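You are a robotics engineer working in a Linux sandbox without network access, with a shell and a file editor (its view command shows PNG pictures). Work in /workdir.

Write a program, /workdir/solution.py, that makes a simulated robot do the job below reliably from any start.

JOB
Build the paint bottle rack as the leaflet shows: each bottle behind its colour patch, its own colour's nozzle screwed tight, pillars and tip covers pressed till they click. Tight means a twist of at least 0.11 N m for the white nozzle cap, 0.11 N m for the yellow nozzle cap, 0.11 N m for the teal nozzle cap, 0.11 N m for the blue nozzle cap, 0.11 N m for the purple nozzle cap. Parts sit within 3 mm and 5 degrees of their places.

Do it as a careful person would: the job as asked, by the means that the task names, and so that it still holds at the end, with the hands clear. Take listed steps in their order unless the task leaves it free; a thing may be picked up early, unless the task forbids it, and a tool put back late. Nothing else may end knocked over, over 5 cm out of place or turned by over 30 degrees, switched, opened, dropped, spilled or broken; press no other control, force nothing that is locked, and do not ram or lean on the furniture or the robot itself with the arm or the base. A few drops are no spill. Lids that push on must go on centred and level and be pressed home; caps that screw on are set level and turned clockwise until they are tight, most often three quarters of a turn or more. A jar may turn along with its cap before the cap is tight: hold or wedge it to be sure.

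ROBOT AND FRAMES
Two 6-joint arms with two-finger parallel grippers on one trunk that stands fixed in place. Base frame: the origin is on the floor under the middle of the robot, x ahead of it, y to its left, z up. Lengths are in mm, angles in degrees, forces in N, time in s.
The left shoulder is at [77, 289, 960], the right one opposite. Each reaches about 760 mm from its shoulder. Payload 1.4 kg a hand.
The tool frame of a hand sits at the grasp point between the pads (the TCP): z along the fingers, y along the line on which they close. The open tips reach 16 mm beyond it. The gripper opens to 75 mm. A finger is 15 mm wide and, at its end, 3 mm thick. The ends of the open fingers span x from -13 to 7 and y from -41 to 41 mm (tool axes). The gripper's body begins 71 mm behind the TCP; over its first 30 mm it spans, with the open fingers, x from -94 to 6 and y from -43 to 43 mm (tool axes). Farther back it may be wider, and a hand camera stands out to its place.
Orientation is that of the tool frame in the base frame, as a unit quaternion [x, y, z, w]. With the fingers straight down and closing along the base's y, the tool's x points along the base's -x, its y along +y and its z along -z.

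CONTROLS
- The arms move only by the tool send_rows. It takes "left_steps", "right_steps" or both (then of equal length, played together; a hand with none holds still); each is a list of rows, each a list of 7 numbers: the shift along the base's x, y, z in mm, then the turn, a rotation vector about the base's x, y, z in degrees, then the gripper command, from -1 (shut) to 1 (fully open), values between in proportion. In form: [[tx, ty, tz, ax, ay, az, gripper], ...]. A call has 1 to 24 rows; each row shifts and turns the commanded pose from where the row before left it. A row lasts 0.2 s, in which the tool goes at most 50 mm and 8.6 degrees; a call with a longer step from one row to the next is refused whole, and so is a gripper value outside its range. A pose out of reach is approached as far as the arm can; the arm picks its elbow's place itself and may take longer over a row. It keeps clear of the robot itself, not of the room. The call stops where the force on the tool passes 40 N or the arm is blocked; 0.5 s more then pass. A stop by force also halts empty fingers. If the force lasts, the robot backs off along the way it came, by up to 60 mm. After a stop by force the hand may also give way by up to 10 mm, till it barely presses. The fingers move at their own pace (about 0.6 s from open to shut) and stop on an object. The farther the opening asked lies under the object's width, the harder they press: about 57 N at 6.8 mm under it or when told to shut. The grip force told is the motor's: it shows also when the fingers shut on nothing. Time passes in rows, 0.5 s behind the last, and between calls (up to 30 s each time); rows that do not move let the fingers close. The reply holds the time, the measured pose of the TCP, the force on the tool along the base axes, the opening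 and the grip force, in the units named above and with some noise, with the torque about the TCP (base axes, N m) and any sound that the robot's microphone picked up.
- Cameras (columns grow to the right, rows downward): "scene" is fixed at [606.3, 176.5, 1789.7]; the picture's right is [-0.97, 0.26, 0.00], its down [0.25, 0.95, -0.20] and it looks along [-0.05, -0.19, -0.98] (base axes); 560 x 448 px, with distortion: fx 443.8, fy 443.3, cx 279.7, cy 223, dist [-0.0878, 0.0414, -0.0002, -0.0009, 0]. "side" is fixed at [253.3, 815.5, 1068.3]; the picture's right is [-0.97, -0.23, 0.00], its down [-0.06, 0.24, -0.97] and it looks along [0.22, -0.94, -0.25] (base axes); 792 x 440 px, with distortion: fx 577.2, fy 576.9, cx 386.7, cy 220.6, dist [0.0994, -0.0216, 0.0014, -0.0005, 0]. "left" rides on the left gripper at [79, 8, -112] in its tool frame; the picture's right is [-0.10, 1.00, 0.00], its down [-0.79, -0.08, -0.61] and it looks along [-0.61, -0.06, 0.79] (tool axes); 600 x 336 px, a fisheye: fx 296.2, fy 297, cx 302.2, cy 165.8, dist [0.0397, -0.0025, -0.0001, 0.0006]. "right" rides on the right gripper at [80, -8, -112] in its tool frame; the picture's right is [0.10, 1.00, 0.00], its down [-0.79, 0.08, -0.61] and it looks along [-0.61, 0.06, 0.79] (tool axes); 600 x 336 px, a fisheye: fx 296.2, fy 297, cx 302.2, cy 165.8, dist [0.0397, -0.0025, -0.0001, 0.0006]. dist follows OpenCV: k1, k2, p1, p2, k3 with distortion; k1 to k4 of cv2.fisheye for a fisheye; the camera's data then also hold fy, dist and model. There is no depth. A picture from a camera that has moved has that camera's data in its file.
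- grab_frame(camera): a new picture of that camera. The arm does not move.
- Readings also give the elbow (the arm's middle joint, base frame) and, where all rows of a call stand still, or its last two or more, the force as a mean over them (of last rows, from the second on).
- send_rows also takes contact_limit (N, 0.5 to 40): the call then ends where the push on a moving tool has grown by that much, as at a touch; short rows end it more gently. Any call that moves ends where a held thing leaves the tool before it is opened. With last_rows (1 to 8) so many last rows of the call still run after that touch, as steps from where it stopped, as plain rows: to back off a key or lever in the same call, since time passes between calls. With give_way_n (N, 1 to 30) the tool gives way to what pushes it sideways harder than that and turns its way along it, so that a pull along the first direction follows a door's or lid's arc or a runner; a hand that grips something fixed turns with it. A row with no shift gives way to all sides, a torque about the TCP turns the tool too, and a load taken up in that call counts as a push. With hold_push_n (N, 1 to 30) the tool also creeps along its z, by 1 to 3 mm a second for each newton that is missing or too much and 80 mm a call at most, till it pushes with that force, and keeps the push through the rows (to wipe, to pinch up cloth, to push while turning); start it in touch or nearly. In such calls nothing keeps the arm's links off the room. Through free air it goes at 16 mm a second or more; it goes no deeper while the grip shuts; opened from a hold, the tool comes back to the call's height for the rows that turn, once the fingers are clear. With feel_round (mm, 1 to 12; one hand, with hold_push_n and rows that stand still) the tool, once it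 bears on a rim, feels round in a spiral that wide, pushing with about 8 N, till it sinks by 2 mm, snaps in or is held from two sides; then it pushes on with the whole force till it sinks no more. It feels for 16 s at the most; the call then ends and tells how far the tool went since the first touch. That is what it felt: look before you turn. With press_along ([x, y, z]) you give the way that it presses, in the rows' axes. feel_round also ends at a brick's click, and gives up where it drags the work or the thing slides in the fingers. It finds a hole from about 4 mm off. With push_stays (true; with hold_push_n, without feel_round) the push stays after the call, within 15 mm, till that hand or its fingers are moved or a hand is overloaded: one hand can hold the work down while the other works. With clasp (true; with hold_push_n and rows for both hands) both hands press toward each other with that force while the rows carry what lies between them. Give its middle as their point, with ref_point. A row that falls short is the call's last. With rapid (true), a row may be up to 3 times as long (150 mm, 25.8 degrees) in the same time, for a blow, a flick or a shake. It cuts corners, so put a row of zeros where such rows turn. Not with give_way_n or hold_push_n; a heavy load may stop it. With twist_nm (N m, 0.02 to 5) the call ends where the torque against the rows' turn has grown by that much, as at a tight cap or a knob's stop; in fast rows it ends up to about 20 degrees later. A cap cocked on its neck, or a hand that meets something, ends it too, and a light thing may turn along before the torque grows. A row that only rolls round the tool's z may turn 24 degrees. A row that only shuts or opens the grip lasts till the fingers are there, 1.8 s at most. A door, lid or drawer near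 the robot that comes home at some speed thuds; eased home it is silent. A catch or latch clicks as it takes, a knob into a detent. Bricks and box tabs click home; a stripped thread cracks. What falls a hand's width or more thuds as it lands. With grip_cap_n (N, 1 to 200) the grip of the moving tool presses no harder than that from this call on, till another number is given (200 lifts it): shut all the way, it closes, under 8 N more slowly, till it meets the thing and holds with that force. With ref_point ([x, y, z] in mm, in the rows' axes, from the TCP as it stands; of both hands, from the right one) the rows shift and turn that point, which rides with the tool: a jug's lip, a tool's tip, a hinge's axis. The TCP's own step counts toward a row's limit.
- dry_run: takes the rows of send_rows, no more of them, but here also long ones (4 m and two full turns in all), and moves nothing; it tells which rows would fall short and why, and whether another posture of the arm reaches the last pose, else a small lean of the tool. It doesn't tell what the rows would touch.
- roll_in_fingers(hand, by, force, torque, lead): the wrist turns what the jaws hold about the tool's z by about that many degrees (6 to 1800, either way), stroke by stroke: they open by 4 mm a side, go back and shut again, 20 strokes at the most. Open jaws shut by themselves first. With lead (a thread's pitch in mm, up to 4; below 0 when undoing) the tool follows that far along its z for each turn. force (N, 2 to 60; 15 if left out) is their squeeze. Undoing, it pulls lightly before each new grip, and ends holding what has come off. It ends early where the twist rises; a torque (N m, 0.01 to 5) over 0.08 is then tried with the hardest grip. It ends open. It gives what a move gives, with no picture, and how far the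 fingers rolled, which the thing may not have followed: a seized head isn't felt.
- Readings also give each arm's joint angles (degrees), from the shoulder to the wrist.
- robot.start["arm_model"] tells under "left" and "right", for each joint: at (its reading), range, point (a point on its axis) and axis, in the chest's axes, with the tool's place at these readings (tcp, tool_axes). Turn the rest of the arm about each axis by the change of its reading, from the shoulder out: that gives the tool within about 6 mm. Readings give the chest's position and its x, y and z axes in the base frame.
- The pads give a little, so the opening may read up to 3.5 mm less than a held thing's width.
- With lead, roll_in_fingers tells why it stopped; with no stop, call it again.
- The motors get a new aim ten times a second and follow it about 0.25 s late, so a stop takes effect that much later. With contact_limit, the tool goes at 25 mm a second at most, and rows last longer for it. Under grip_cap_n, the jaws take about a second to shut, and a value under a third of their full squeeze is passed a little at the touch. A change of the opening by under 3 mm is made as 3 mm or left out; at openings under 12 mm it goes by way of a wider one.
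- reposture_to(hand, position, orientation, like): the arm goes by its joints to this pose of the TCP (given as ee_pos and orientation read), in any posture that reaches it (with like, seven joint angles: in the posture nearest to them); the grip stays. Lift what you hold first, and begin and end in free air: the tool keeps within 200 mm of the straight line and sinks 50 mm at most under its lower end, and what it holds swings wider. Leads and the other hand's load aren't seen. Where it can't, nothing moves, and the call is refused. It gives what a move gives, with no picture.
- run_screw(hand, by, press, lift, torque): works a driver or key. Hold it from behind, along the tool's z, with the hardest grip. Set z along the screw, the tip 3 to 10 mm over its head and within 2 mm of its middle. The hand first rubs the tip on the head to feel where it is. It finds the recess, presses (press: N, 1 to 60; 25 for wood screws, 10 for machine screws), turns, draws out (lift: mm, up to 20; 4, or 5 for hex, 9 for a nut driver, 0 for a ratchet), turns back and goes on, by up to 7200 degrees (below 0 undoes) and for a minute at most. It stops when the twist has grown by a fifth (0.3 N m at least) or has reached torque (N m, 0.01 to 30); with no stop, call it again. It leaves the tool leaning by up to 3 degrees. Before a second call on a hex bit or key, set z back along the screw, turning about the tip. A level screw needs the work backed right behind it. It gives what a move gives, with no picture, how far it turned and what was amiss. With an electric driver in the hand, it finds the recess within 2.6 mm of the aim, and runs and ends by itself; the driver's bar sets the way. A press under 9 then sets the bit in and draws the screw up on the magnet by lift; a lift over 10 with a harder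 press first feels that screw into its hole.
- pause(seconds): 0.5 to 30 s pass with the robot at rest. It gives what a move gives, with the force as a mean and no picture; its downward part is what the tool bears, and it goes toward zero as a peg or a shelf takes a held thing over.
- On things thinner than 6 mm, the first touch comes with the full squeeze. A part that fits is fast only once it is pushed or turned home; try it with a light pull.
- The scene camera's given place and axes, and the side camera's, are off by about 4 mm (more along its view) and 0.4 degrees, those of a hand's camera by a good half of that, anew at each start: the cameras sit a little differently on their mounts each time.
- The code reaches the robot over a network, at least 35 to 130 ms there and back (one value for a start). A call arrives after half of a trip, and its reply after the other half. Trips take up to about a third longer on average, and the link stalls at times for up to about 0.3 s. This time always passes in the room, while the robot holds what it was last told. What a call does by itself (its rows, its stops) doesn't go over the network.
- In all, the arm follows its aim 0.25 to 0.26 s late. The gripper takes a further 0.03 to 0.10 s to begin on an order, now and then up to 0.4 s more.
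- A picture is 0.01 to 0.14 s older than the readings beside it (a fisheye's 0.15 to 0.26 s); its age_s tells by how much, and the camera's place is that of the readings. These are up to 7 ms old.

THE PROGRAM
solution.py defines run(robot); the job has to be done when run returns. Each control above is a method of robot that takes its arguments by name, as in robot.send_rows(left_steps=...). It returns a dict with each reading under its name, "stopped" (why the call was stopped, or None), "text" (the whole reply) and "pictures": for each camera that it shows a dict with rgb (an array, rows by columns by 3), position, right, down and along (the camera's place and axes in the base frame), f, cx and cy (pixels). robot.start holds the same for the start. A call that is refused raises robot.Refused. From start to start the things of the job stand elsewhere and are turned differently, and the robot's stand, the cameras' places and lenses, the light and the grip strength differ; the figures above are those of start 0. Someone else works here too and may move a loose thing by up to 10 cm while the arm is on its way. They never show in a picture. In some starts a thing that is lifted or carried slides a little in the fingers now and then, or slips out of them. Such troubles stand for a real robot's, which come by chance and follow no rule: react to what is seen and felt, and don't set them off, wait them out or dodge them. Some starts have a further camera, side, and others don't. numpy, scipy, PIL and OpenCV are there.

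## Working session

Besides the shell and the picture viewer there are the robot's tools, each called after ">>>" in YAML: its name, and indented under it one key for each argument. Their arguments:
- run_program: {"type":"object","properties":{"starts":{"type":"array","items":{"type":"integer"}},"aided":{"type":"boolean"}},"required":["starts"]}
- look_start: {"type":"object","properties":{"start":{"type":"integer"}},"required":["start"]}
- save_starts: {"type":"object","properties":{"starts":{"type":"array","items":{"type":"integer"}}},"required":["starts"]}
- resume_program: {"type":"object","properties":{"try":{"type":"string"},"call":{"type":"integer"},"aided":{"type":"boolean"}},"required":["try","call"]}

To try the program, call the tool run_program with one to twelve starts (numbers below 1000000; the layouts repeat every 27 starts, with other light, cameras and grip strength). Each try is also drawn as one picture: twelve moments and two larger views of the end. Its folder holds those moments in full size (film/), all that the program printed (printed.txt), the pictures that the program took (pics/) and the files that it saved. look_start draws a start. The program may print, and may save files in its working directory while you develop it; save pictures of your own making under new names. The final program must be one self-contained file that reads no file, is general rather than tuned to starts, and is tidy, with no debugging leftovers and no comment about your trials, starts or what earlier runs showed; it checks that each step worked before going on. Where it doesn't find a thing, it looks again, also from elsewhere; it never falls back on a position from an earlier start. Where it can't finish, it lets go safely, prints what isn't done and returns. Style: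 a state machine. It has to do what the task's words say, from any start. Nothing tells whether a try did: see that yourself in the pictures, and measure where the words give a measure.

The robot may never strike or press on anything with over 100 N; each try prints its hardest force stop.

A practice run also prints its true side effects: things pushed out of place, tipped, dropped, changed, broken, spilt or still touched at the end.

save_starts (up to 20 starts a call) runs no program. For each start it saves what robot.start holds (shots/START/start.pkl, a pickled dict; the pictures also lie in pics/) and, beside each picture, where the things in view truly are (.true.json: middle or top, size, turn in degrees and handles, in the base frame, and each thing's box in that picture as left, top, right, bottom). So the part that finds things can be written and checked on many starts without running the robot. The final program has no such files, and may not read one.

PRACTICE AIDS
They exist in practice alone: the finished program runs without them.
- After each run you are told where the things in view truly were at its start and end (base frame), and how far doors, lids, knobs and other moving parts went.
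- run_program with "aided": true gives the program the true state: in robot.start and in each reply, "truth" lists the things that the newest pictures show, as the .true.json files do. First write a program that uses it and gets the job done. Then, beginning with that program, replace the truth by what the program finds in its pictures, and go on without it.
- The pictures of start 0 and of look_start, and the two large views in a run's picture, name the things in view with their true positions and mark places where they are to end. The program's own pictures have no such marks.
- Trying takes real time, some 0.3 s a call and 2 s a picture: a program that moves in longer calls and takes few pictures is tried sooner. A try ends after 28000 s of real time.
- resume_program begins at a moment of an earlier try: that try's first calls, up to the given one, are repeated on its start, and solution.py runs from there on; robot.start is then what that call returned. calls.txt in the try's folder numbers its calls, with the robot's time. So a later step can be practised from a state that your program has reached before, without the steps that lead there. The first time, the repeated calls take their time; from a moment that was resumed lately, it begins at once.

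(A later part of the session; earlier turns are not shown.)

View /workdir/dev/v/m1.png

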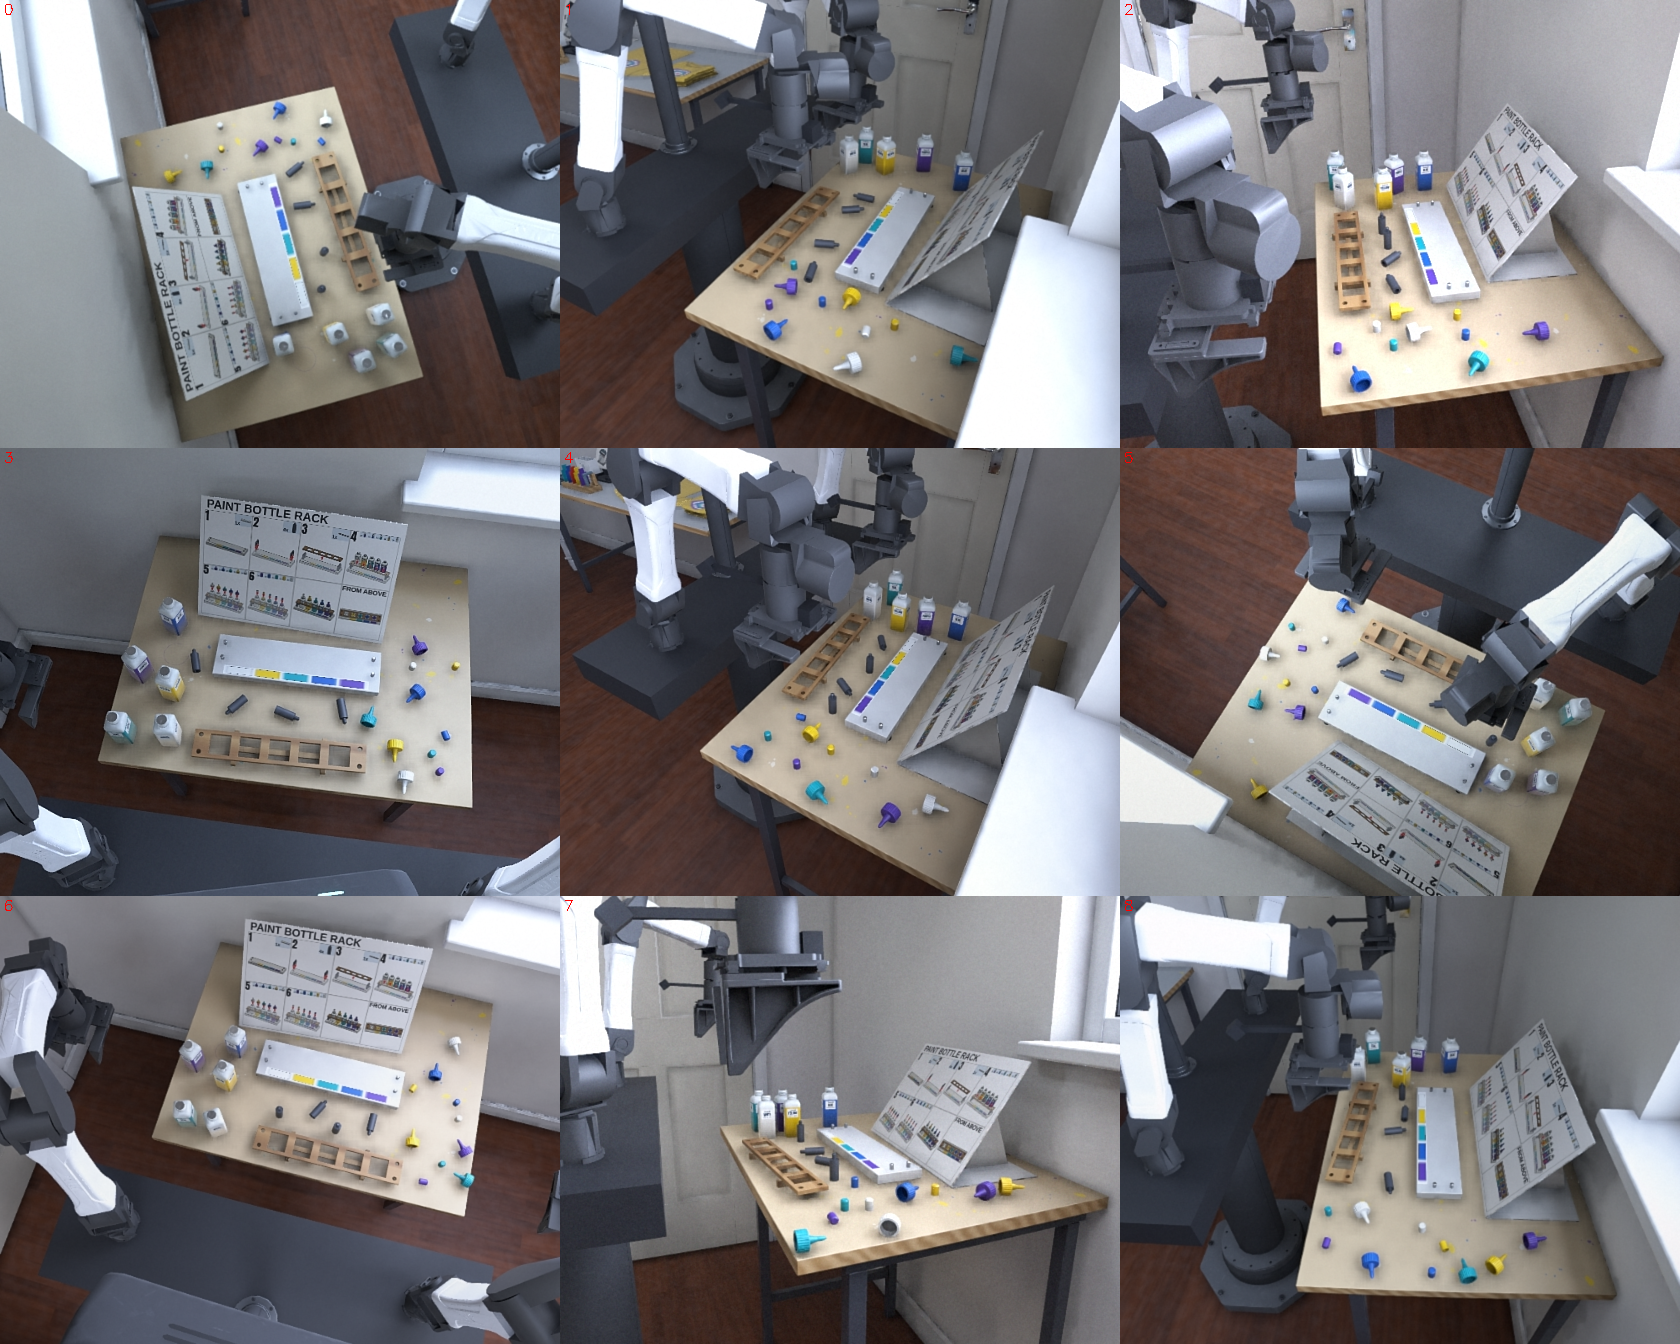

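View /workdir/dev/v/s0.png

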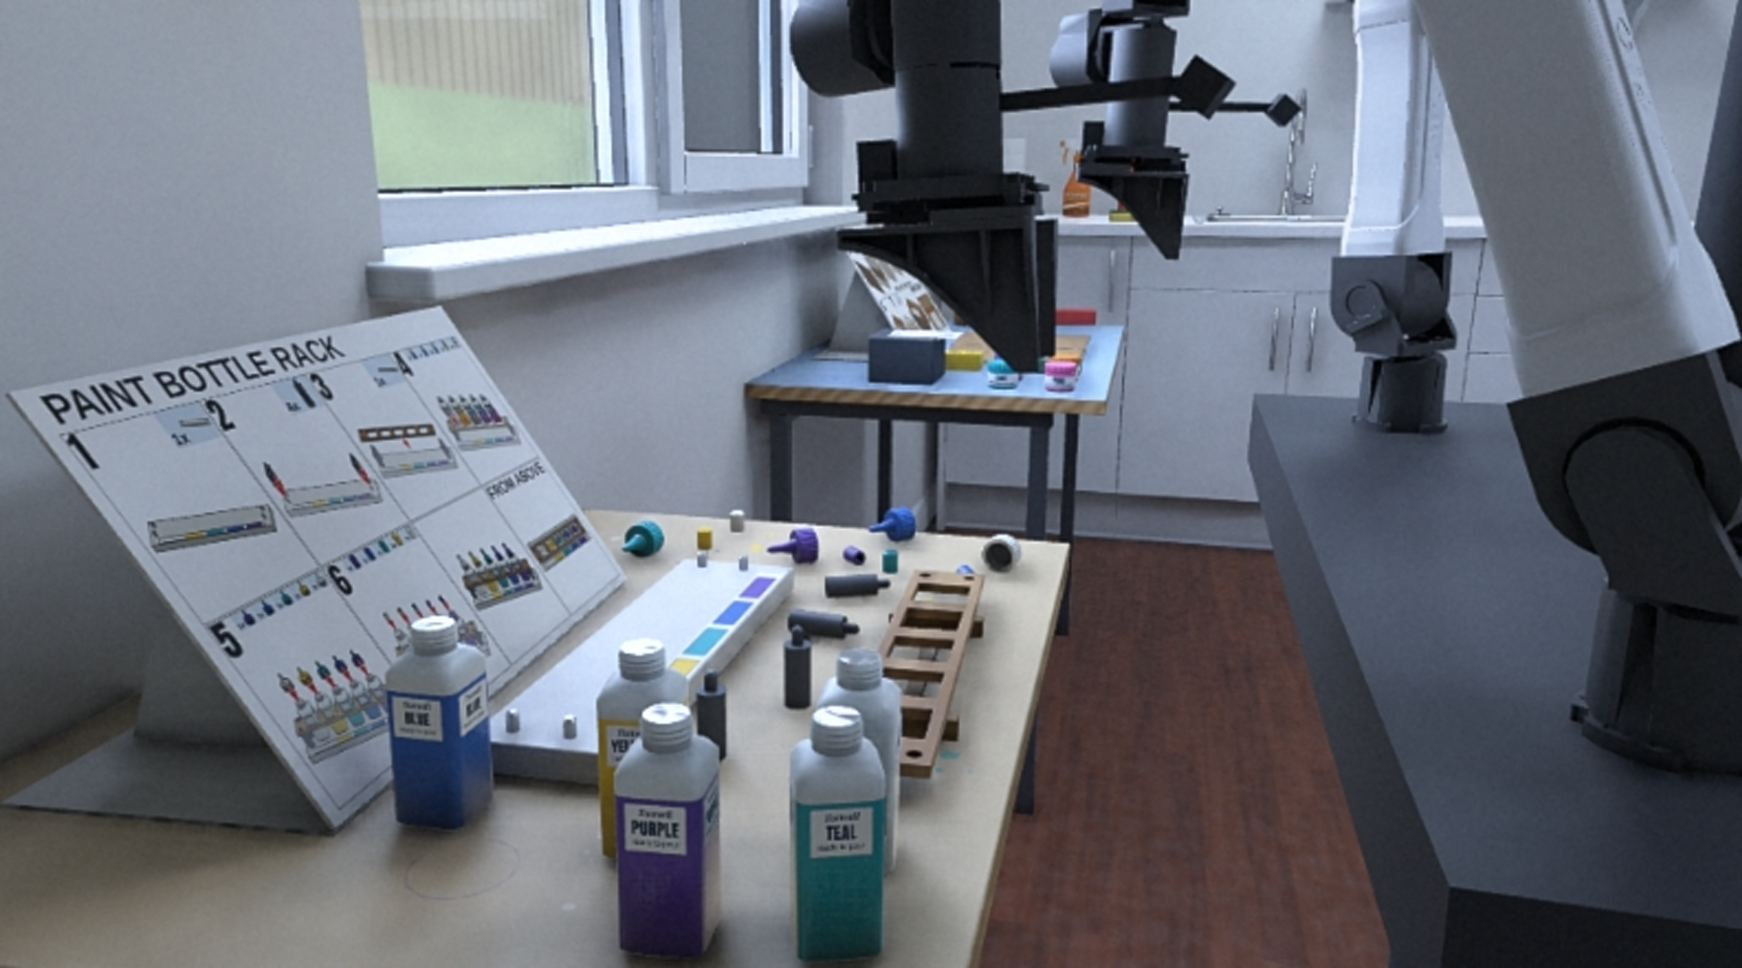

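View /workdir/dev/v/m2.png

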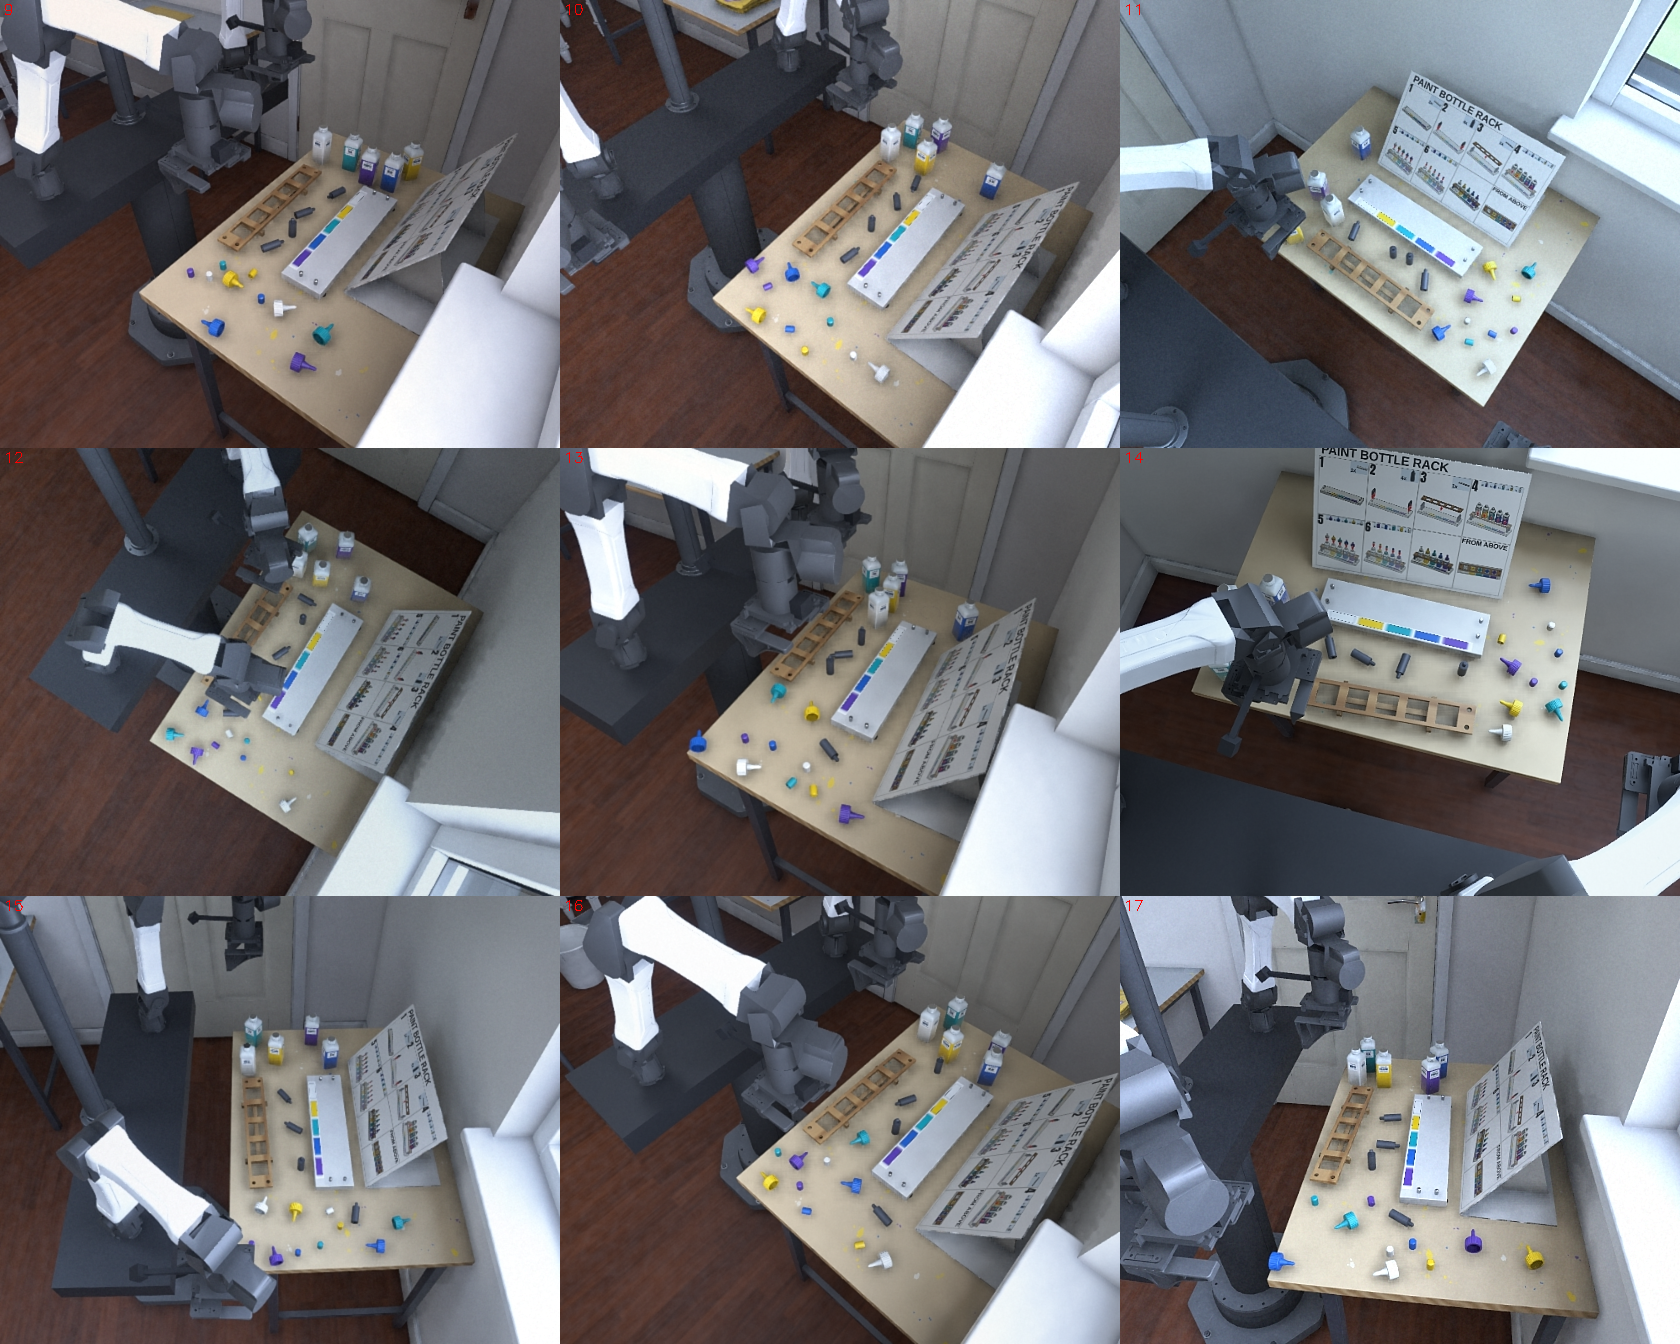

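View /workdir/dev/v/m3.png

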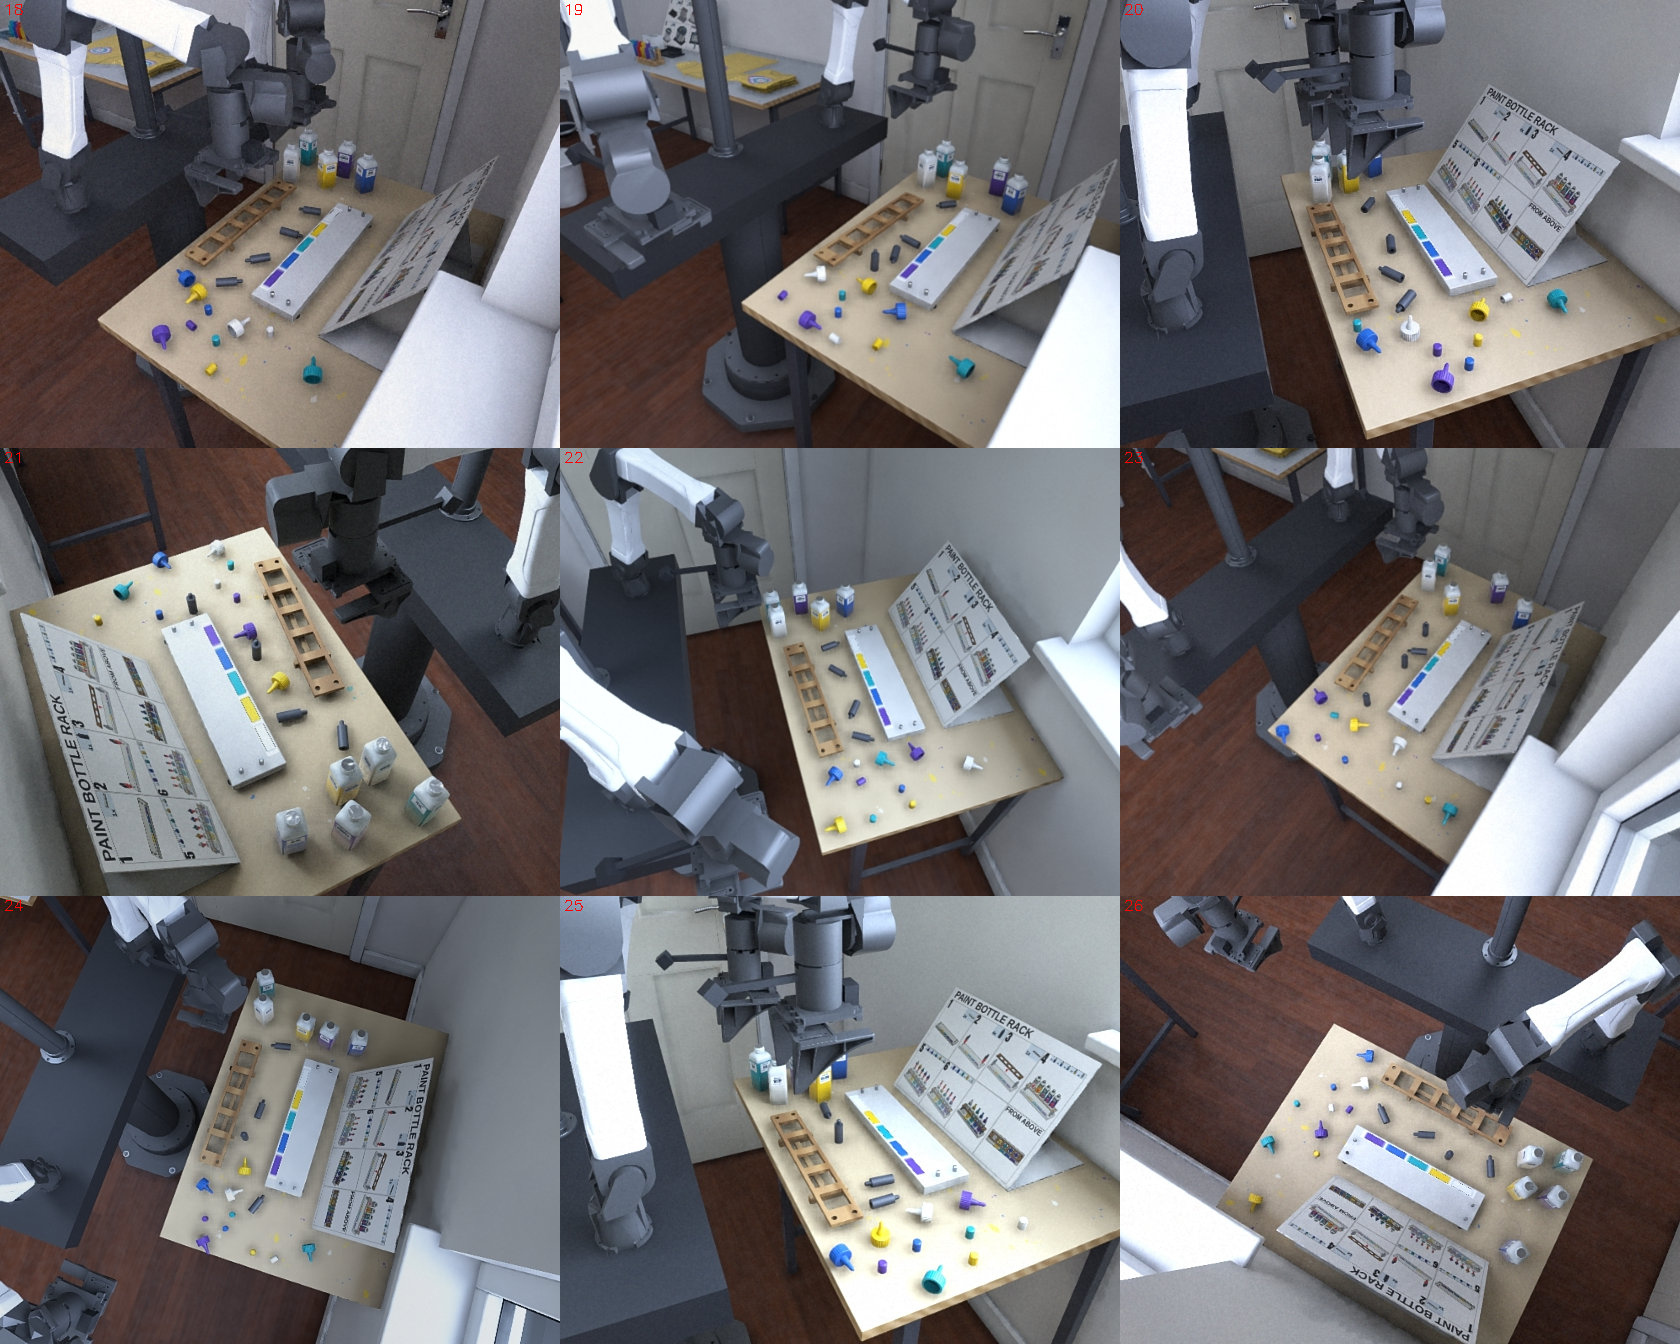

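```bash
cd /workdir; python3 -c "
import json,glob,pickle
for s in range(27):
    T={}
    for f in glob.glob(f'shots/{s}/pics/*.true.json'):
        for t in json.load(open(f))['things']:
            T[(t['name'],tuple(t['centre']))]=t
    d=pickle.load(open(f'shots/{s}/start.pkl','rb'))
    print('==',s,len(T),d['left_ee_pos'],d['right_ee_pos'],d['chest position'], 'scene',d['pictures']['scene']['position'],d['pictures']['scene']['f'],'side' in d['pictures'] and d['pictures']['side']['position'])
    if s<3:
      for k,t in sorted(T.items()):
        print('  ',t['name'],t['centre'],t['size'],t['yaw'],t['tilt'],t['foot_top_z'])
"
```

```text
== 0 16 [316.8, 97.7, 976.2] [244.8, -481.9, 996.6] [0.1, 0.1, 960.1] scene [ 606.3  176.5 1789.7] 443.8 [ 253.3  815.5 1068.3]
   blue square bottle [617.0, 241.0, 774.0] [40.0, 40.0, 109.0] -90.0 0 [720.0, 829.0]
   purple square bottle [456.0, 319.0, 774.0] [40.0, 40.0, 109.0] -175.0 0 [720.0, 829.0]
   rack deck [399.0, -4.0, 738.0] [348.0, 58.0, 8.0] -87.0 0 [734.0, 742.0]
   rack pillar [470.0, 59.0, 747.0] [18.0, 18.0, 54.0] -108.0 0 [720.0, 774.0]
   rack pillar [480.0, -162.0, 729.0] [18.0, 18.0, 54.0] -154.0 90 [720.0, 738.0]
   rack pillar [483.0, -65.0, 729.0] [18.0, 18.0, 54.0] 173.0 90 [720.0, 738.0]
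   rack pillar [499.0, 143.0, 747.0] [18.0, 18.0, 54.0] -108.0 0 [720.0, 774.0]
   teal nozzle cap [695.0, -210.0, 735.0] [31.0, 31.0, 43.0] 81.0 90 [720.0, 751.0]
   teal square bottle [382.0, 304.0, 774.0] [40.0, 40.0, 109.0] -69.0 0 [720.0, 829.0]
   teal tip cover [467.0, -232.0, 729.0] [14.0, 14.0, 19.0] -112.0 0 [720.0, 739.0]
   white nozzle cap [371.0, -273.0, 735.0] [31.0, 31.0, 43.0] -102.0 90 [720.0, 751.0]
   white square bottle [388.0, 232.0, 774.0] [40.0, 40.0, 109.0] -173.0 0 [720.0, 829.0]
   white tip cover [638.0, -320.0, 729.0] [14.0, 14.0, 19.0] -123.0 0 [720.0, 739.0]
   yellow nozzle cap [777.0, -221.0, 735.0] [31.0, 31.0, 43.0] -168.0 90 [720.0, 751.0]
   yellow square bottle [498.0, 247.0, 774.0] [40.0, 40.0, 109.0] -83.0 0 [720.0, 829.0]
   yellow tip cover [648.0, -258.0, 729.0] [14.0, 14.0, 19.0] -108.0 0 [720.0, 739.0]
== 1 16 [318.4, 93.9, 941.7] [313.7, -107.4, 940.9] [0.2, -0.1, 959.9] scene [ 733.1 -670.8 1342. ] 442.0 [  14.7 -753.2 1125.3]
   blue square bottle [568.0, 347.0, 774.0] [40.0, 40.0, 109.0] -67.0 0 [720.0, 829.0]
   purple square bottle [449.0, 396.0, 774.0] [40.0, 40.0, 109.0] -153.0 0 [720.0, 829.0]
   rack deck [279.0, -17.0, 738.0] [348.0, 58.0, 8.0] -91.0 0 [734.0, 742.0]
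   rack pillar [366.0, 118.0, 729.0] [18.0, 18.0, 54.0] 33.0 90 [720.0, 738.0]
   rack pillar [367.0, 177.0, 729.0] [18.0, 18.0, 54.0] -175.0 90 [720.0, 738.0]
   rack pillar [373.0, -25.0, 729.0] [18.0, 18.0, 54.0] 20.0 90 [720.0, 738.0]
   rack pillar [384.0, -114.0, 729.0] [18.0, 18.0, 54.0] 105.0 90 [720.0, 738.0]
   teal nozzle cap [717.0, -187.0, 735.0] [31.0, 31.0, 43.0] 9.0 90 [720.0, 751.0]
   teal square bottle [287.0, 365.0, 774.0] [40.0, 40.0, 109.0] -70.0 0 [720.0, 829.0]
   teal tip cover [344.0, -117.0, 729.0] [14.0, 14.0, 19.0] -76.0 0 [720.0, 739.0]
   white nozzle cap [549.0, -288.0, 735.0] [31.0, 31.0, 43.0] -132.0 90 [720.0, 751.0]
   white square bottle [269.0, 293.0, 774.0] [40.0, 40.0, 109.0] -124.0 0 [720.0, 829.0]
   white tip cover [547.0, -206.0, 727.0] [14.0, 14.0, 19.0] -74.0 90 [720.0, 734.0]
   yellow nozzle cap [491.0, -161.0, 735.0] [31.0, 31.0, 43.0] -90.0 90 [720.0, 751.0]
   yellow square bottle [360.0, 334.0, 774.0] [40.0, 40.0, 109.0] -119.0 0 [720.0, 829.0]
   yellow tip cover [587.0, -169.0, 729.0] [14.0, 14.0, 19.0] -89.0 0 [720.0, 739.0]
== 2 16 [308.1, 129.7, 965.0] [254.0, -474.5, 966.3] [-0.0, 0.0, 960.1] scene [ 425.4 -863.2 1356.1] 502.8 [ 369.6  851.9 1138.2]
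   blue square bottle [662.0, 313.0, 774.0] [40.0, 40.0, 109.0] -86.0 0 [720.0, 829.0]
   purple square bottle [582.0, 308.0, 774.0] [40.0, 40.0, 109.0] -149.0 0 [720.0, 829.0]
   rack deck [443.0, 11.0, 738.0] [348.0, 58.0, 8.0] -91.0 0 [734.0, 742.0]
   rack pillar [520.0, -88.0, 729.0] [18.0, 18.0, 54.0] 102.0 90 [720.0, 738.0]
   rack pillar [524.0, 110.0, 747.0] [18.0, 18.0, 54.0] -86.0 0 [720.0, 774.0]
   rack pillar [529.0, 48.0, 747.0] [18.0, 18.0, 54.0] -73.0 0 [720.0, 774.0]
   rack pillar [532.0, -5.0, 729.0] [18.0, 18.0, 54.0] 41.0 90 [720.0, 738.0]
   teal nozzle cap [620.0, -334.0, 735.0] [31.0, 31.0, 43.0] -130.0 90 [720.0, 751.0]
   teal square bottle [433.0, 356.0, 774.0] [40.0, 40.0, 109.0] -102.0 0 [720.0, 829.0]
   teal tip cover [498.0, -258.0, 729.0] [14.0, 14.0, 19.0] -88.0 0 [720.0, 739.0]
   white nozzle cap [547.0, -238.0, 735.0] [31.0, 31.0, 43.0] 9.0 90 [720.0, 751.0]
   white square bottle [447.0, 251.0, 774.0] [40.0, 40.0, 109.0] 137.0 0 [720.0, 829.0]
   white tip cover [474.0, -209.0, 729.0] [14.0, 14.0, 19.0] -56.0 0 [720.0, 739.0]
   yellow nozzle cap [525.0, -181.0, 735.0] [31.0, 31.0, 43.0] 1.0 90 [720.0, 751.0]
   yellow square bottle [543.0, 232.0, 774.0] [40.0, 40.0, 109.0] -84.0 0 [720.0, 829.0]
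   yellow tip cover [623.0, -203.0, 729.0] [14.0, 14.0, 19.0] -58.0 0 [720.0, 739.0]
== 3 16 [267.8, 462.1, 965.9] [320.8, -526.8, 942.9] [-0.0, -0.0, 959.9] scene [  19.4   -3.9 1800.2] 545.8 [ 794.6 -831.2 1194.9]
== 4 16 [323.7, 80.9, 940.6] [351.9, -318.9, 970.1] [-0.1, 0.2, 960.1] scene [ 724.7 -719.  1384.4] 423.4 [ -39.1 -800.7 1184.3]
== 5 16 [366.6, 148.5, 941.9] [293.3, -156.3, 1022.8] [-0.0, -0.2, 960.0] scene [ 657.2  116.  1746.8] 479.0 [  25.2  752.7 1205.1]
== 6 16 [358.5, 471.3, 943.0] [232.0, -495.6, 979.8] [-0.2, -0.0, 960.1] scene [  71.8  -15.1 1815.2] 471.7 [ 160.6 -937.5 1048.3]
== 7 16 [282.3, 427.6, 977.8] [235.2, -492.8, 1004.8] [-0.2, 0.1, 960.0] scene [ 166.2 -947.9 1049.5] 474.2 [   7.2  810.  1049.6]
== 8 16 [372.0, 450.4, 944.0] [323.7, -225.5, 983.7] [0.2, -0.1, 959.8] scene [ 510.8 -804.4 1448.8] 420.3 [  -8.4 -835.2 1066.7]
== 9 16 [298.2, 152.5, 985.9] [363.5, -149.3, 940.8] [-0.1, -0.0, 960.1] scene [ 868.1 -548.5 1415. ] 420.5 [4.0000e-01 8.1480e+02 1.1315e+03]
== 10 16 [349.8, 187.4, 941.8] [268.7, -458.9, 962.2] [0.1, -0.2, 960.1] scene [ 884.5 -510.3 1601.2] 457.6 [ 116.7  826.3 1119.5]
== 11 16 [324.0, 86.3, 940.7] [227.8, -504.7, 1014.5] [-0.0, -0.3, 959.9] scene [ 210.  -358.2 1756. ] 449.8 [-133.1 -766.1 1187. ]
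== 12 16 [265.5, 62.8, 972.2] [342.4, -193.0, 940.5] [0.2, -0.0, 959.8] scene [ 571.2 -346.7 2117.9] 545.8 [  69.7 -898.5 1127.5]
== 13 16 [263.7, 69.9, 972.2] [336.3, -204.3, 964.9] [-0.0, 0.1, 959.9] scene [ 713.4 -608.7 1456.6] 432.1 [  57.6 -840.  1149.1]
== 14 16 [265.6, 50.2, 943.4] [218.4, -504.8, 1018.0] [-0.1, -0.1, 960.0] scene [ 104.3 -186.5 1763. ] 541.0 [ 192.1 -960.  1174.1]
== 15 16 [277.7, 438.6, 972.6] [244.2, -485.2, 979.9] [-0.0, -0.0, 960.1] scene [ 372.9 -782.  1947. ] 545.8 [ -67.1 -826.  1043.4]
== 16 16 [300.4, 147.2, 978.1] [369.3, -197.2, 940.6] [0.2, 0.0, 959.9] scene [ 767.3 -467.9 1559. ] 423.5 [ -28.8 -714.6 1083.5]
== 17 16 [265.1, 62.3, 978.4] [246.6, -482.0, 977.1] [-0.1, 0.0, 959.9] scene [ 552.7 -779.4 1451.9] 464.7 [ 111.3 -907.7 1049.7]
== 18 16 [323.8, 72.6, 941.7] [347.6, -184.2, 940.7] [0.0, -0.2, 960.1] scene [ 783.7 -634.8 1368.8] 430.1 [  -6.1 -814.  1142.6]
== 19 16 [326.1, 225.0, 985.8] [283.1, -426.8, 966.4] [0.1, -0.0, 960.0] scene [ 816.1 -650.9 1356.9] 449.7 [  29.7  820.4 1185.3]
== 20 16 [323.2, 72.5, 941.5] [318.0, -233.2, 1016.6] [-0.0, 0.0, 959.9] scene [ 187.8 -846.6 1330.7] 499.2 [  -81.6 -1601.2  1343. ]
== 21 16 [320.9, 228.7, 1014.5] [362.2, -466.9, 942.4] [0.1, -0.2, 959.9] scene [ 656.9  623.4 1559.5] 541.2 [ -44.6  804.2 1140.4]
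== 22 16 [268.0, 49.9, 941.9] [212.3, -512.8, 1007.3] [-0.1, -0.1, 960.0] scene [ 338.9 -691.7 1631.1] 432.3 [   99.3 -1265.8  1357. ]
== 23 16 [347.1, 190.9, 940.9] [267.3, -457.1, 958.7] [0.0, -0.1, 960.1] scene [ 838.1 -478.1 1629.8] 418.0 [ 242.5 -912.4 1055.9]
== 24 16 [300.8, 147.9, 990.5] [258.3, -468.3, 995.4] [-0.1, 0.2, 960.0] scene [ 594.  -200.5 1784.3] 413.5 [ 256.7 -889.5 1173.8]
== 25 16 [267.9, 40.1, 969.5] [307.0, -247.2, 1014.0] [0.1, 0.2, 960.0] scene [ 132.8 -820.1 1325. ] 502.8 [ -139.7 -1518.3  1487. ]
== 26 16 [306.6, 131.3, 960.9] [267.7, -453.3, 995.5] [-0.0, 0.1, 960.0] scene [ 649.6  112.4 1786.5] 432.6 [  34.3  743.  1222.3]
```

```bash
cd /workdir; python3 -c "
import json,glob,pickle
import numpy as np
for s in range(27):
    T={}
    for f in glob.glob(f'shots/{s}/pics/*.true.json'):
        for t in json.load(open(f))['things']:
            T[(t['name'],tuple(t['centre']))]=t
    L=list(T.values())
    f=lambda n:[(int(t['centre'][0]),int(t['centre'][1]),int(t['yaw']),t['tilt']) for t in L if n in t['name']]
    print(s,'deck',f('deck')[0][:3],'pil',[(a,b,'U' if d==0 else c) for a,b,c,d in f('pillar')],'cap',[(a,b,'U' if d==0 else c) for a,b,c,d in f('nozzle')],'cov',[d for a,b,c,d in f('cover')], 'z',set(t['foot_top_z'][0] for t in L))
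"
```

```text
0 deck (399, -4, -87) pil [(499, 143, 'U'), (470, 59, 'U'), (483, -65, 173), (480, -162, -154)] cap [(371, -273, -102), (777, -221, -168), (695, -210, 81)] cov [0, 0, 0] z {720.0, 734.0}
1 deck (279, -17, -91) pil [(367, 177, -175), (366, 118, 33), (373, -25, 20), (384, -114, 105)] cap [(549, -288, -132), (491, -161, -90), (717, -187, 9)] cov [90, 0, 0] z {720.0, 734.0}
2 deck (443, 11, -91) pil [(524, 110, 'U'), (529, 48, 'U'), (532, -5, 41), (520, -88, 102)] cap [(547, -238, 9), (525, -181, 1), (620, -334, -130)] cov [0, 0, 0] z {720.0, 734.0}
3 deck (334, 34, -88) pil [(516, 242, 18), (422, 138, 140), (417, 28, -107), (437, -86, -165)] cap [(300, -220, 176), (362, -198, 180), (435, -143, -13)] cov [0, 0, 0] z {720.0, 734.0}
4 deck (289, -27, -87) pil [(380, 77, -55), (397, -26, 'U'), (382, -113, -33), (391, -184, 'U')] cap [(670, -298, 8), (393, -259, 87), (485, -381, -20)] cov [0, 0, 0] z {720.0, 734.0}
5 deck (298, 9, -90) pil [(404, 196, 'U'), (377, 65, -59), (367, -62, -82), (384, -169, -30)] cap [(452, -328, 105), (718, -197, -117), (555, -299, -166)] cov [0, 0, 0] z {720.0, 734.0}
6 deck (331, -68, -90) pil [(401, 67, 'U'), (439, -23, -28), (397, -74, 'U'), (430, -154, 178)] cap [(683, -323, -155), (423, -255, 5), (355, -385, 75)] cov [0, 90, 0] z {720.0, 734.0}
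7 deck (387, -56, -85) pil [(486, 125, 'U'), (478, 12, 167), (486, -70, -53), (471, -150, 'U')] cap [(473, -379, 56), (738, -337, -26), (347, -390, -4)] cov [0, 0, 0] z {720.0, 734.0}
8 deck (385, -58, -96) pil [(495, 72, 'U'), (504, 7, 88), (483, -61, 11), (476, -227, -81)] cap [(430, -312, -61), (687, -406, 41), (625, -423, 102)] cov [0, 90, 0] z {720.0, 734.0}
9 deck (390, 59, -89) pil [(486, 190, -108), (464, 86, 64), (479, 10, 'U'), (467, -46, 64)] cap [(590, -170, 40), (472, -180, -1), (682, -168, 84)] cov [0, 90, 0] z {720.0, 734.0}
10 deck (450, 70, -90) pil [(540, 238, -73), (533, 164, 128), (532, 55, 'U'), (541, -36, 80)] cap [(747, -222, 177), (474, -282, -170), (541, -151, -179)] cov [0, 0, 0] z {720.0, 734.0}
11 deck (450, -80, -90) pil [(530, 29, 19), (535, -89, 'U'), (545, -131, 'U'), (529, -189, 31)] cap [(434, -418, 159), (639, -309, -127), (703, -382, -4)] cov [0, 90, 90] z {720.0, 734.0}
12 deck (288, -42, -92) pil [(373, 122, 0), (391, 66, 'U'), (389, -36, 66), (368, -238, 31)] cap [(605, -355, 67), (393, -162, -34), (273, -361, 26)] cov [90, 0, 0] z {720.0, 734.0}
13 deck (277, 62, -90) pil [(355, 25, -143), (375, 91, 'U'), (358, -31, 'U'), (469, -218, -26)] cap [(357, -328, 31), (384, -152, 125), (298, -159, -80)] cov [0, 90, 90] z {720.0, 734.0}
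14 deck (386, -96, -86) pil [(484, 50, 27), (473, -25, -107), (475, -105, 174), (496, -226, 'U')] cap [(387, -323, 99), (445, -333, 78), (457, -428, -142)] cov [0, 90, 0] z {720.0, 734.0}
15 deck (340, 21, -87) pil [(421, 132, -55), (437, 31, 144), (452, -92, 'U'), (578, -225, 78)] cap [(353, -197, 66), (429, -225, -103), (687, -256, 13)] cov [90, 0, 0] z {720.0, 734.0}
16 deck (384, 42, -92) pil [(473, 236, 'U'), (472, 97, -116), (506, 16, 'U'), (610, -167, 170)] cap [(670, -248, -117), (380, -270, 176), (462, -66, -110)] cov [0, 90, 0] z {720.0, 734.0}
17 deck (333, 42, -94) pil [(431, 108, -169), (440, 8, -2), (412, -61, 'U'), (495, -203, -30)] cap [(477, -328, -156), (739, -265, 108), (387, -232, -141)] cov [0, 0, 0] z {720.0, 734.0}
18 deck (282, -26, -91) pil [(395, -2, 11), (385, 94, -160), (379, -113, -132), (372, -199, 39)] cap [(460, -273, 77), (344, -272, -92), (613, -276, 119)] cov [0, 90, 0] z {720.0, 734.0}
19 deck (344, 96, -94) pil [(433, 298, -132), (436, 106, 173), (438, 41, -68), (423, -17, 'U')] cap [(344, -121, -135), (440, -81, 174), (681, -148, 169)] cov [90, 90, 0] z {720.0, 734.0}
20 deck (328, -78, -90) pil [(439, 79, 49), (437, -77, 75), (405, -167, 124), (403, -250, -140)] cap [(389, -316, 'U'), (519, -311, 49), (651, -353, -98)] cov [90, 0, 0] z {720.0, 734.0}
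21 deck (336, 34, -96) pil [(372, 287, -115), (432, 215, 168), (435, 70, 'U'), (504, -90, 'U')] cap [(408, -218, 26), (434, 151, 22), (611, -197, -148)] cov [0, 0, 0] z {720.0, 734.0}
22 deck (442, -85, -88) pil [(537, 67, 9), (531, -27, -51), (533, -153, -128), (533, -233, -32)] cap [(749, -377, -43), (408, -421, -175), (562, -310, -46)] cov [0, 0, 0] z {720.0, 734.0}
23 deck (385, 58, -84) pil [(471, 156, 'U'), (485, 36, 'U'), (488, 90, -150), (474, -111, 'U')] cap [(607, -170, -80), (501, -172, 33), (785, -234, -83)] cov [0, 0, 90] z {720.0, 734.0}
24 deck (383, 24, -90) pil [(459, 215, -169), (461, 31, 88), (447, -53, 'U'), (531, -205, 69)] cap [(469, -196, 38), (472, -125, 105), (691, -281, -64)] cov [90, 0, 0] z {720.0, 734.0}
25 deck (379, -105, -90) pil [(461, -46, 'U'), (473, 57, -98), (475, -199, 174), (463, -249, -1)] cap [(498, -302, 146), (416, -322, 'U'), (455, -429, 39)] cov [0, 0, 0] z {720.0, 734.0}
26 deck (329, 60, -90) pil [(414, 228, -151), (442, 127, 'U'), (424, 48, -64), (426, -69, -127)] cap [(390, -156, -50), (775, -225, 14), (637, -269, 58)] cov [90, 0, 0] z {720.0, 734.0}
```

>>> look_start:
  start: 3

```text
time_s: 0.0
left_ee_pos: [267.8, 462.1, 965.9]
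left_orientation: [-0.007, 1.0, 0.004, -0.001]
left_wrist_force: [-0.6, -0.2, -0.5]
left_moment: [-0.02, 0.01, 0.03]
left_grip_width: 75.0
left_finger_force: 0.0
left_joint angles: [-32.6, 6.0, 0.0, 101.5, 72.4, 90.4, -31.9]
left_elbow: [100.0, 326.0, 1222.9]
right_ee_pos: [320.8, -526.8, 942.9]
right_orientation: [0.007, 1.0, -0.006, 0.003]
right_wrist_force: [0.4, 0.4, -0.3]
right_moment: [-0.03, -0.02, -0.01]
right_grip_width: 75.0
right_finger_force: 0.0
right_joint angles: [-36.6, 23.6, 0.0, 84.4, 71.3, 90.4, -35.8]
right_elbow: [161.0, -375.1, 1201.8]
chest position: [-0.0, -0.0, 959.9]
chest axes: [[1.0, 0.0004, 0.0], [-0.0004, 1.0, 0.0], [0.0, 0.0, 1.0]]
pictures: runs/003_start3/pics/000_scene.png, runs/003_start3/pics/000_right.png, runs/003_start3/pics/000_left.png, runs/003_start3/pics/000_side.png
```

View /workdir/runs/003_start3/pics/000_scene.png

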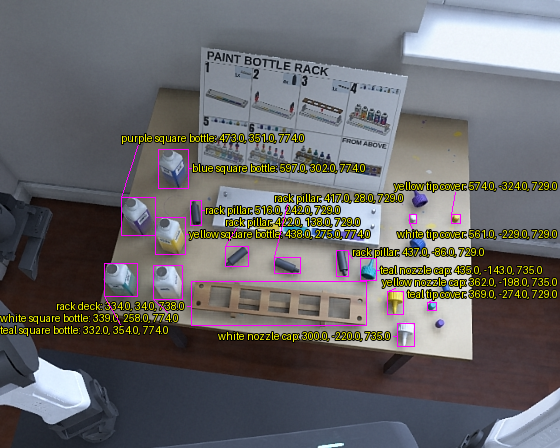

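```bash
cd /workdir; cat > dev/a1.py <<'E'
import pickle,numpy as np
from scipy.spatial.transform import Rotation as Ro
np.set_printoptions(precision=3,suppress=True,linewidth=150)
for s in [0,1,3,7,15,21]:
    d=pickle.load(open(f'shots/{s}/start.pkl','rb'))
    for h in ['left','right']:
        m=d['arm_model'][h]
        P=np.array(m['point']);A=np.array(m['axis']);at=np.array(m['at'])
        tcp=np.array(m['tcp']);R=np.array(m['tool_axes']).T
        # unwind to zero
        for i in range(7):
            if i==2: continue
            ref=[0,0,0,90,0,90,0][i]
            Q=Ro.from_rotvec(A[i]/np.linalg.norm(A[i])*np.radians(ref-at[i])).as_matrix()
            for j in range(i+1,7):
                P[j]=P[i]+Q@(P[j]-P[i]);A[j]=Q@A[j]
            tcp=P[i]+Q@(tcp-P[i]);R=Q@R
        print(s,h,P[[1,3,4,5,6]].round(1).tolist(),tcp.round(1))
        if s==0: print(A,R)
E
python3 dev/a1.py
```

```text
0 left [[80.0, 300.0, -0.0], [80.0, 300.0, 264.0], [325.0, 300.0, 324.0], [399.0, 300.0, 363.6], [434.3, 300.0, 324.1]] [565.2 300.  280.1]
[[ 0.  0. -1.]
 [-0.  1.  0.]
 [ 0.  0.  0.]
 [-0.  1.  0.]
 [-0.  1.  0.]
 [-0. -0.  1.]
 [-1. -0. -0.]] [[ 0.  0.  1.]
 [ 0.  1.  0.]
 [-1. -0.  0.]]
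0 right [[80.0, -299.9, 0.0], [80.0, -300.0, 264.0], [325.0, -299.9, 324.0], [399.0, -300.0, 363.4], [434.3, -300.1, 323.9]] [ 565.3 -300.1  279.9]
[[ 0.  0.  1.]
 [ 0.  1.  0.]
 [ 0.  0.  0.]
 [ 0.  1. -0.]
 [ 0.  1. -0.]
 [-0.  0. -1.]
 [ 1. -0. -0.]] [[-0.  0.  1.]
 [ 0.  1. -0.]
 [-1.  0. -0.]]
1 left [[79.9, 300.0, 0.0], [80.0, 299.9, 264.0], [325.0, 300.0, 324.0], [399.0, 300.0, 363.5], [434.3, 300.0, 324.0]] [565.3 300.  280. ]
1 right [[80.0, -300.0, 0.0], [80.0, -300.0, 264.0], [325.0, -300.0, 324.0], [399.0, -300.0, 363.4], [434.3, -299.9, 324.0]] [ 565.2 -300.   280. ]
3 left [[80.1, 300.0, 0.0], [80.0, 300.0, 264.0], [325.0, 300.0, 324.1], [399.0, 300.0, 363.5], [434.3, 300.0, 324.0]] [565.4 300.  280. ]
3 right [[80.0, -300.0, 0.0], [80.0, -299.9, 264.0], [325.0, -300.0, 324.0], [399.0, -300.0, 363.5], [434.3, -300.0, 324.0]] [ 565.3 -300.   280. ]
7 left [[80.0, 300.0, 0.0], [80.0, 299.9, 264.0], [325.0, 300.0, 324.0], [399.0, 300.0, 363.4], [434.3, 300.0, 323.9]] [565.3 300.  279.9]
7 right [[80.0, -300.0, -0.0], [80.0, -299.9, 264.0], [325.0, -300.0, 324.0], [399.0, -300.1, 363.5], [434.3, -300.1, 323.9]] [ 565.2 -300.   280. ]
15 left [[79.9, 300.0, 0.0], [79.9, 299.9, 264.0], [325.0, 300.0, 324.0], [399.0, 300.0, 363.5], [434.3, 300.0, 324.1]] [565.2 300.  280. ]
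15 right [[80.0, -300.0, -0.0], [80.0, -300.0, 264.0], [324.9, -300.0, 324.0], [399.0, -300.0, 363.6], [434.2, -300.0, 324.0]] [ 565.2 -300.   280. ]
21 left [[80.0, 300.0, 0.0], [80.0, 300.0, 264.0], [325.0, 300.0, 324.0], [399.0, 300.0, 363.5], [434.3, 300.0, 324.0]] [565.3 300.  280. ]
21 right [[79.9, -300.0, 0.0], [80.0, -300.0, 264.0], [325.0, -300.0, 324.1], [399.0, -300.0, 363.6], [434.3, -300.0, 324.1]] [ 565.3 -300.1  280.1]
```

>>> save_starts:
  starts: [27,28,54,1000]

```text
shots/27: start.pkl, pics/000_scene.true.json, pics/000_right.true.json, pics/000_left.true.json, pics/000_side.true.json
shots/28: start.pkl, pics/000_scene.true.json, pics/000_right.true.json, pics/000_left.true.json, pics/000_side.true.json
shots/54: start.pkl, pics/000_scene.true.json, pics/000_right.true.json, pics/000_left.true.json, pics/000_side.true.json
shots/1000: start.pkl, pics/000_scene.true.json, pics/000_right.true.json, pics/000_left.true.json, pics/000_side.true.json
```

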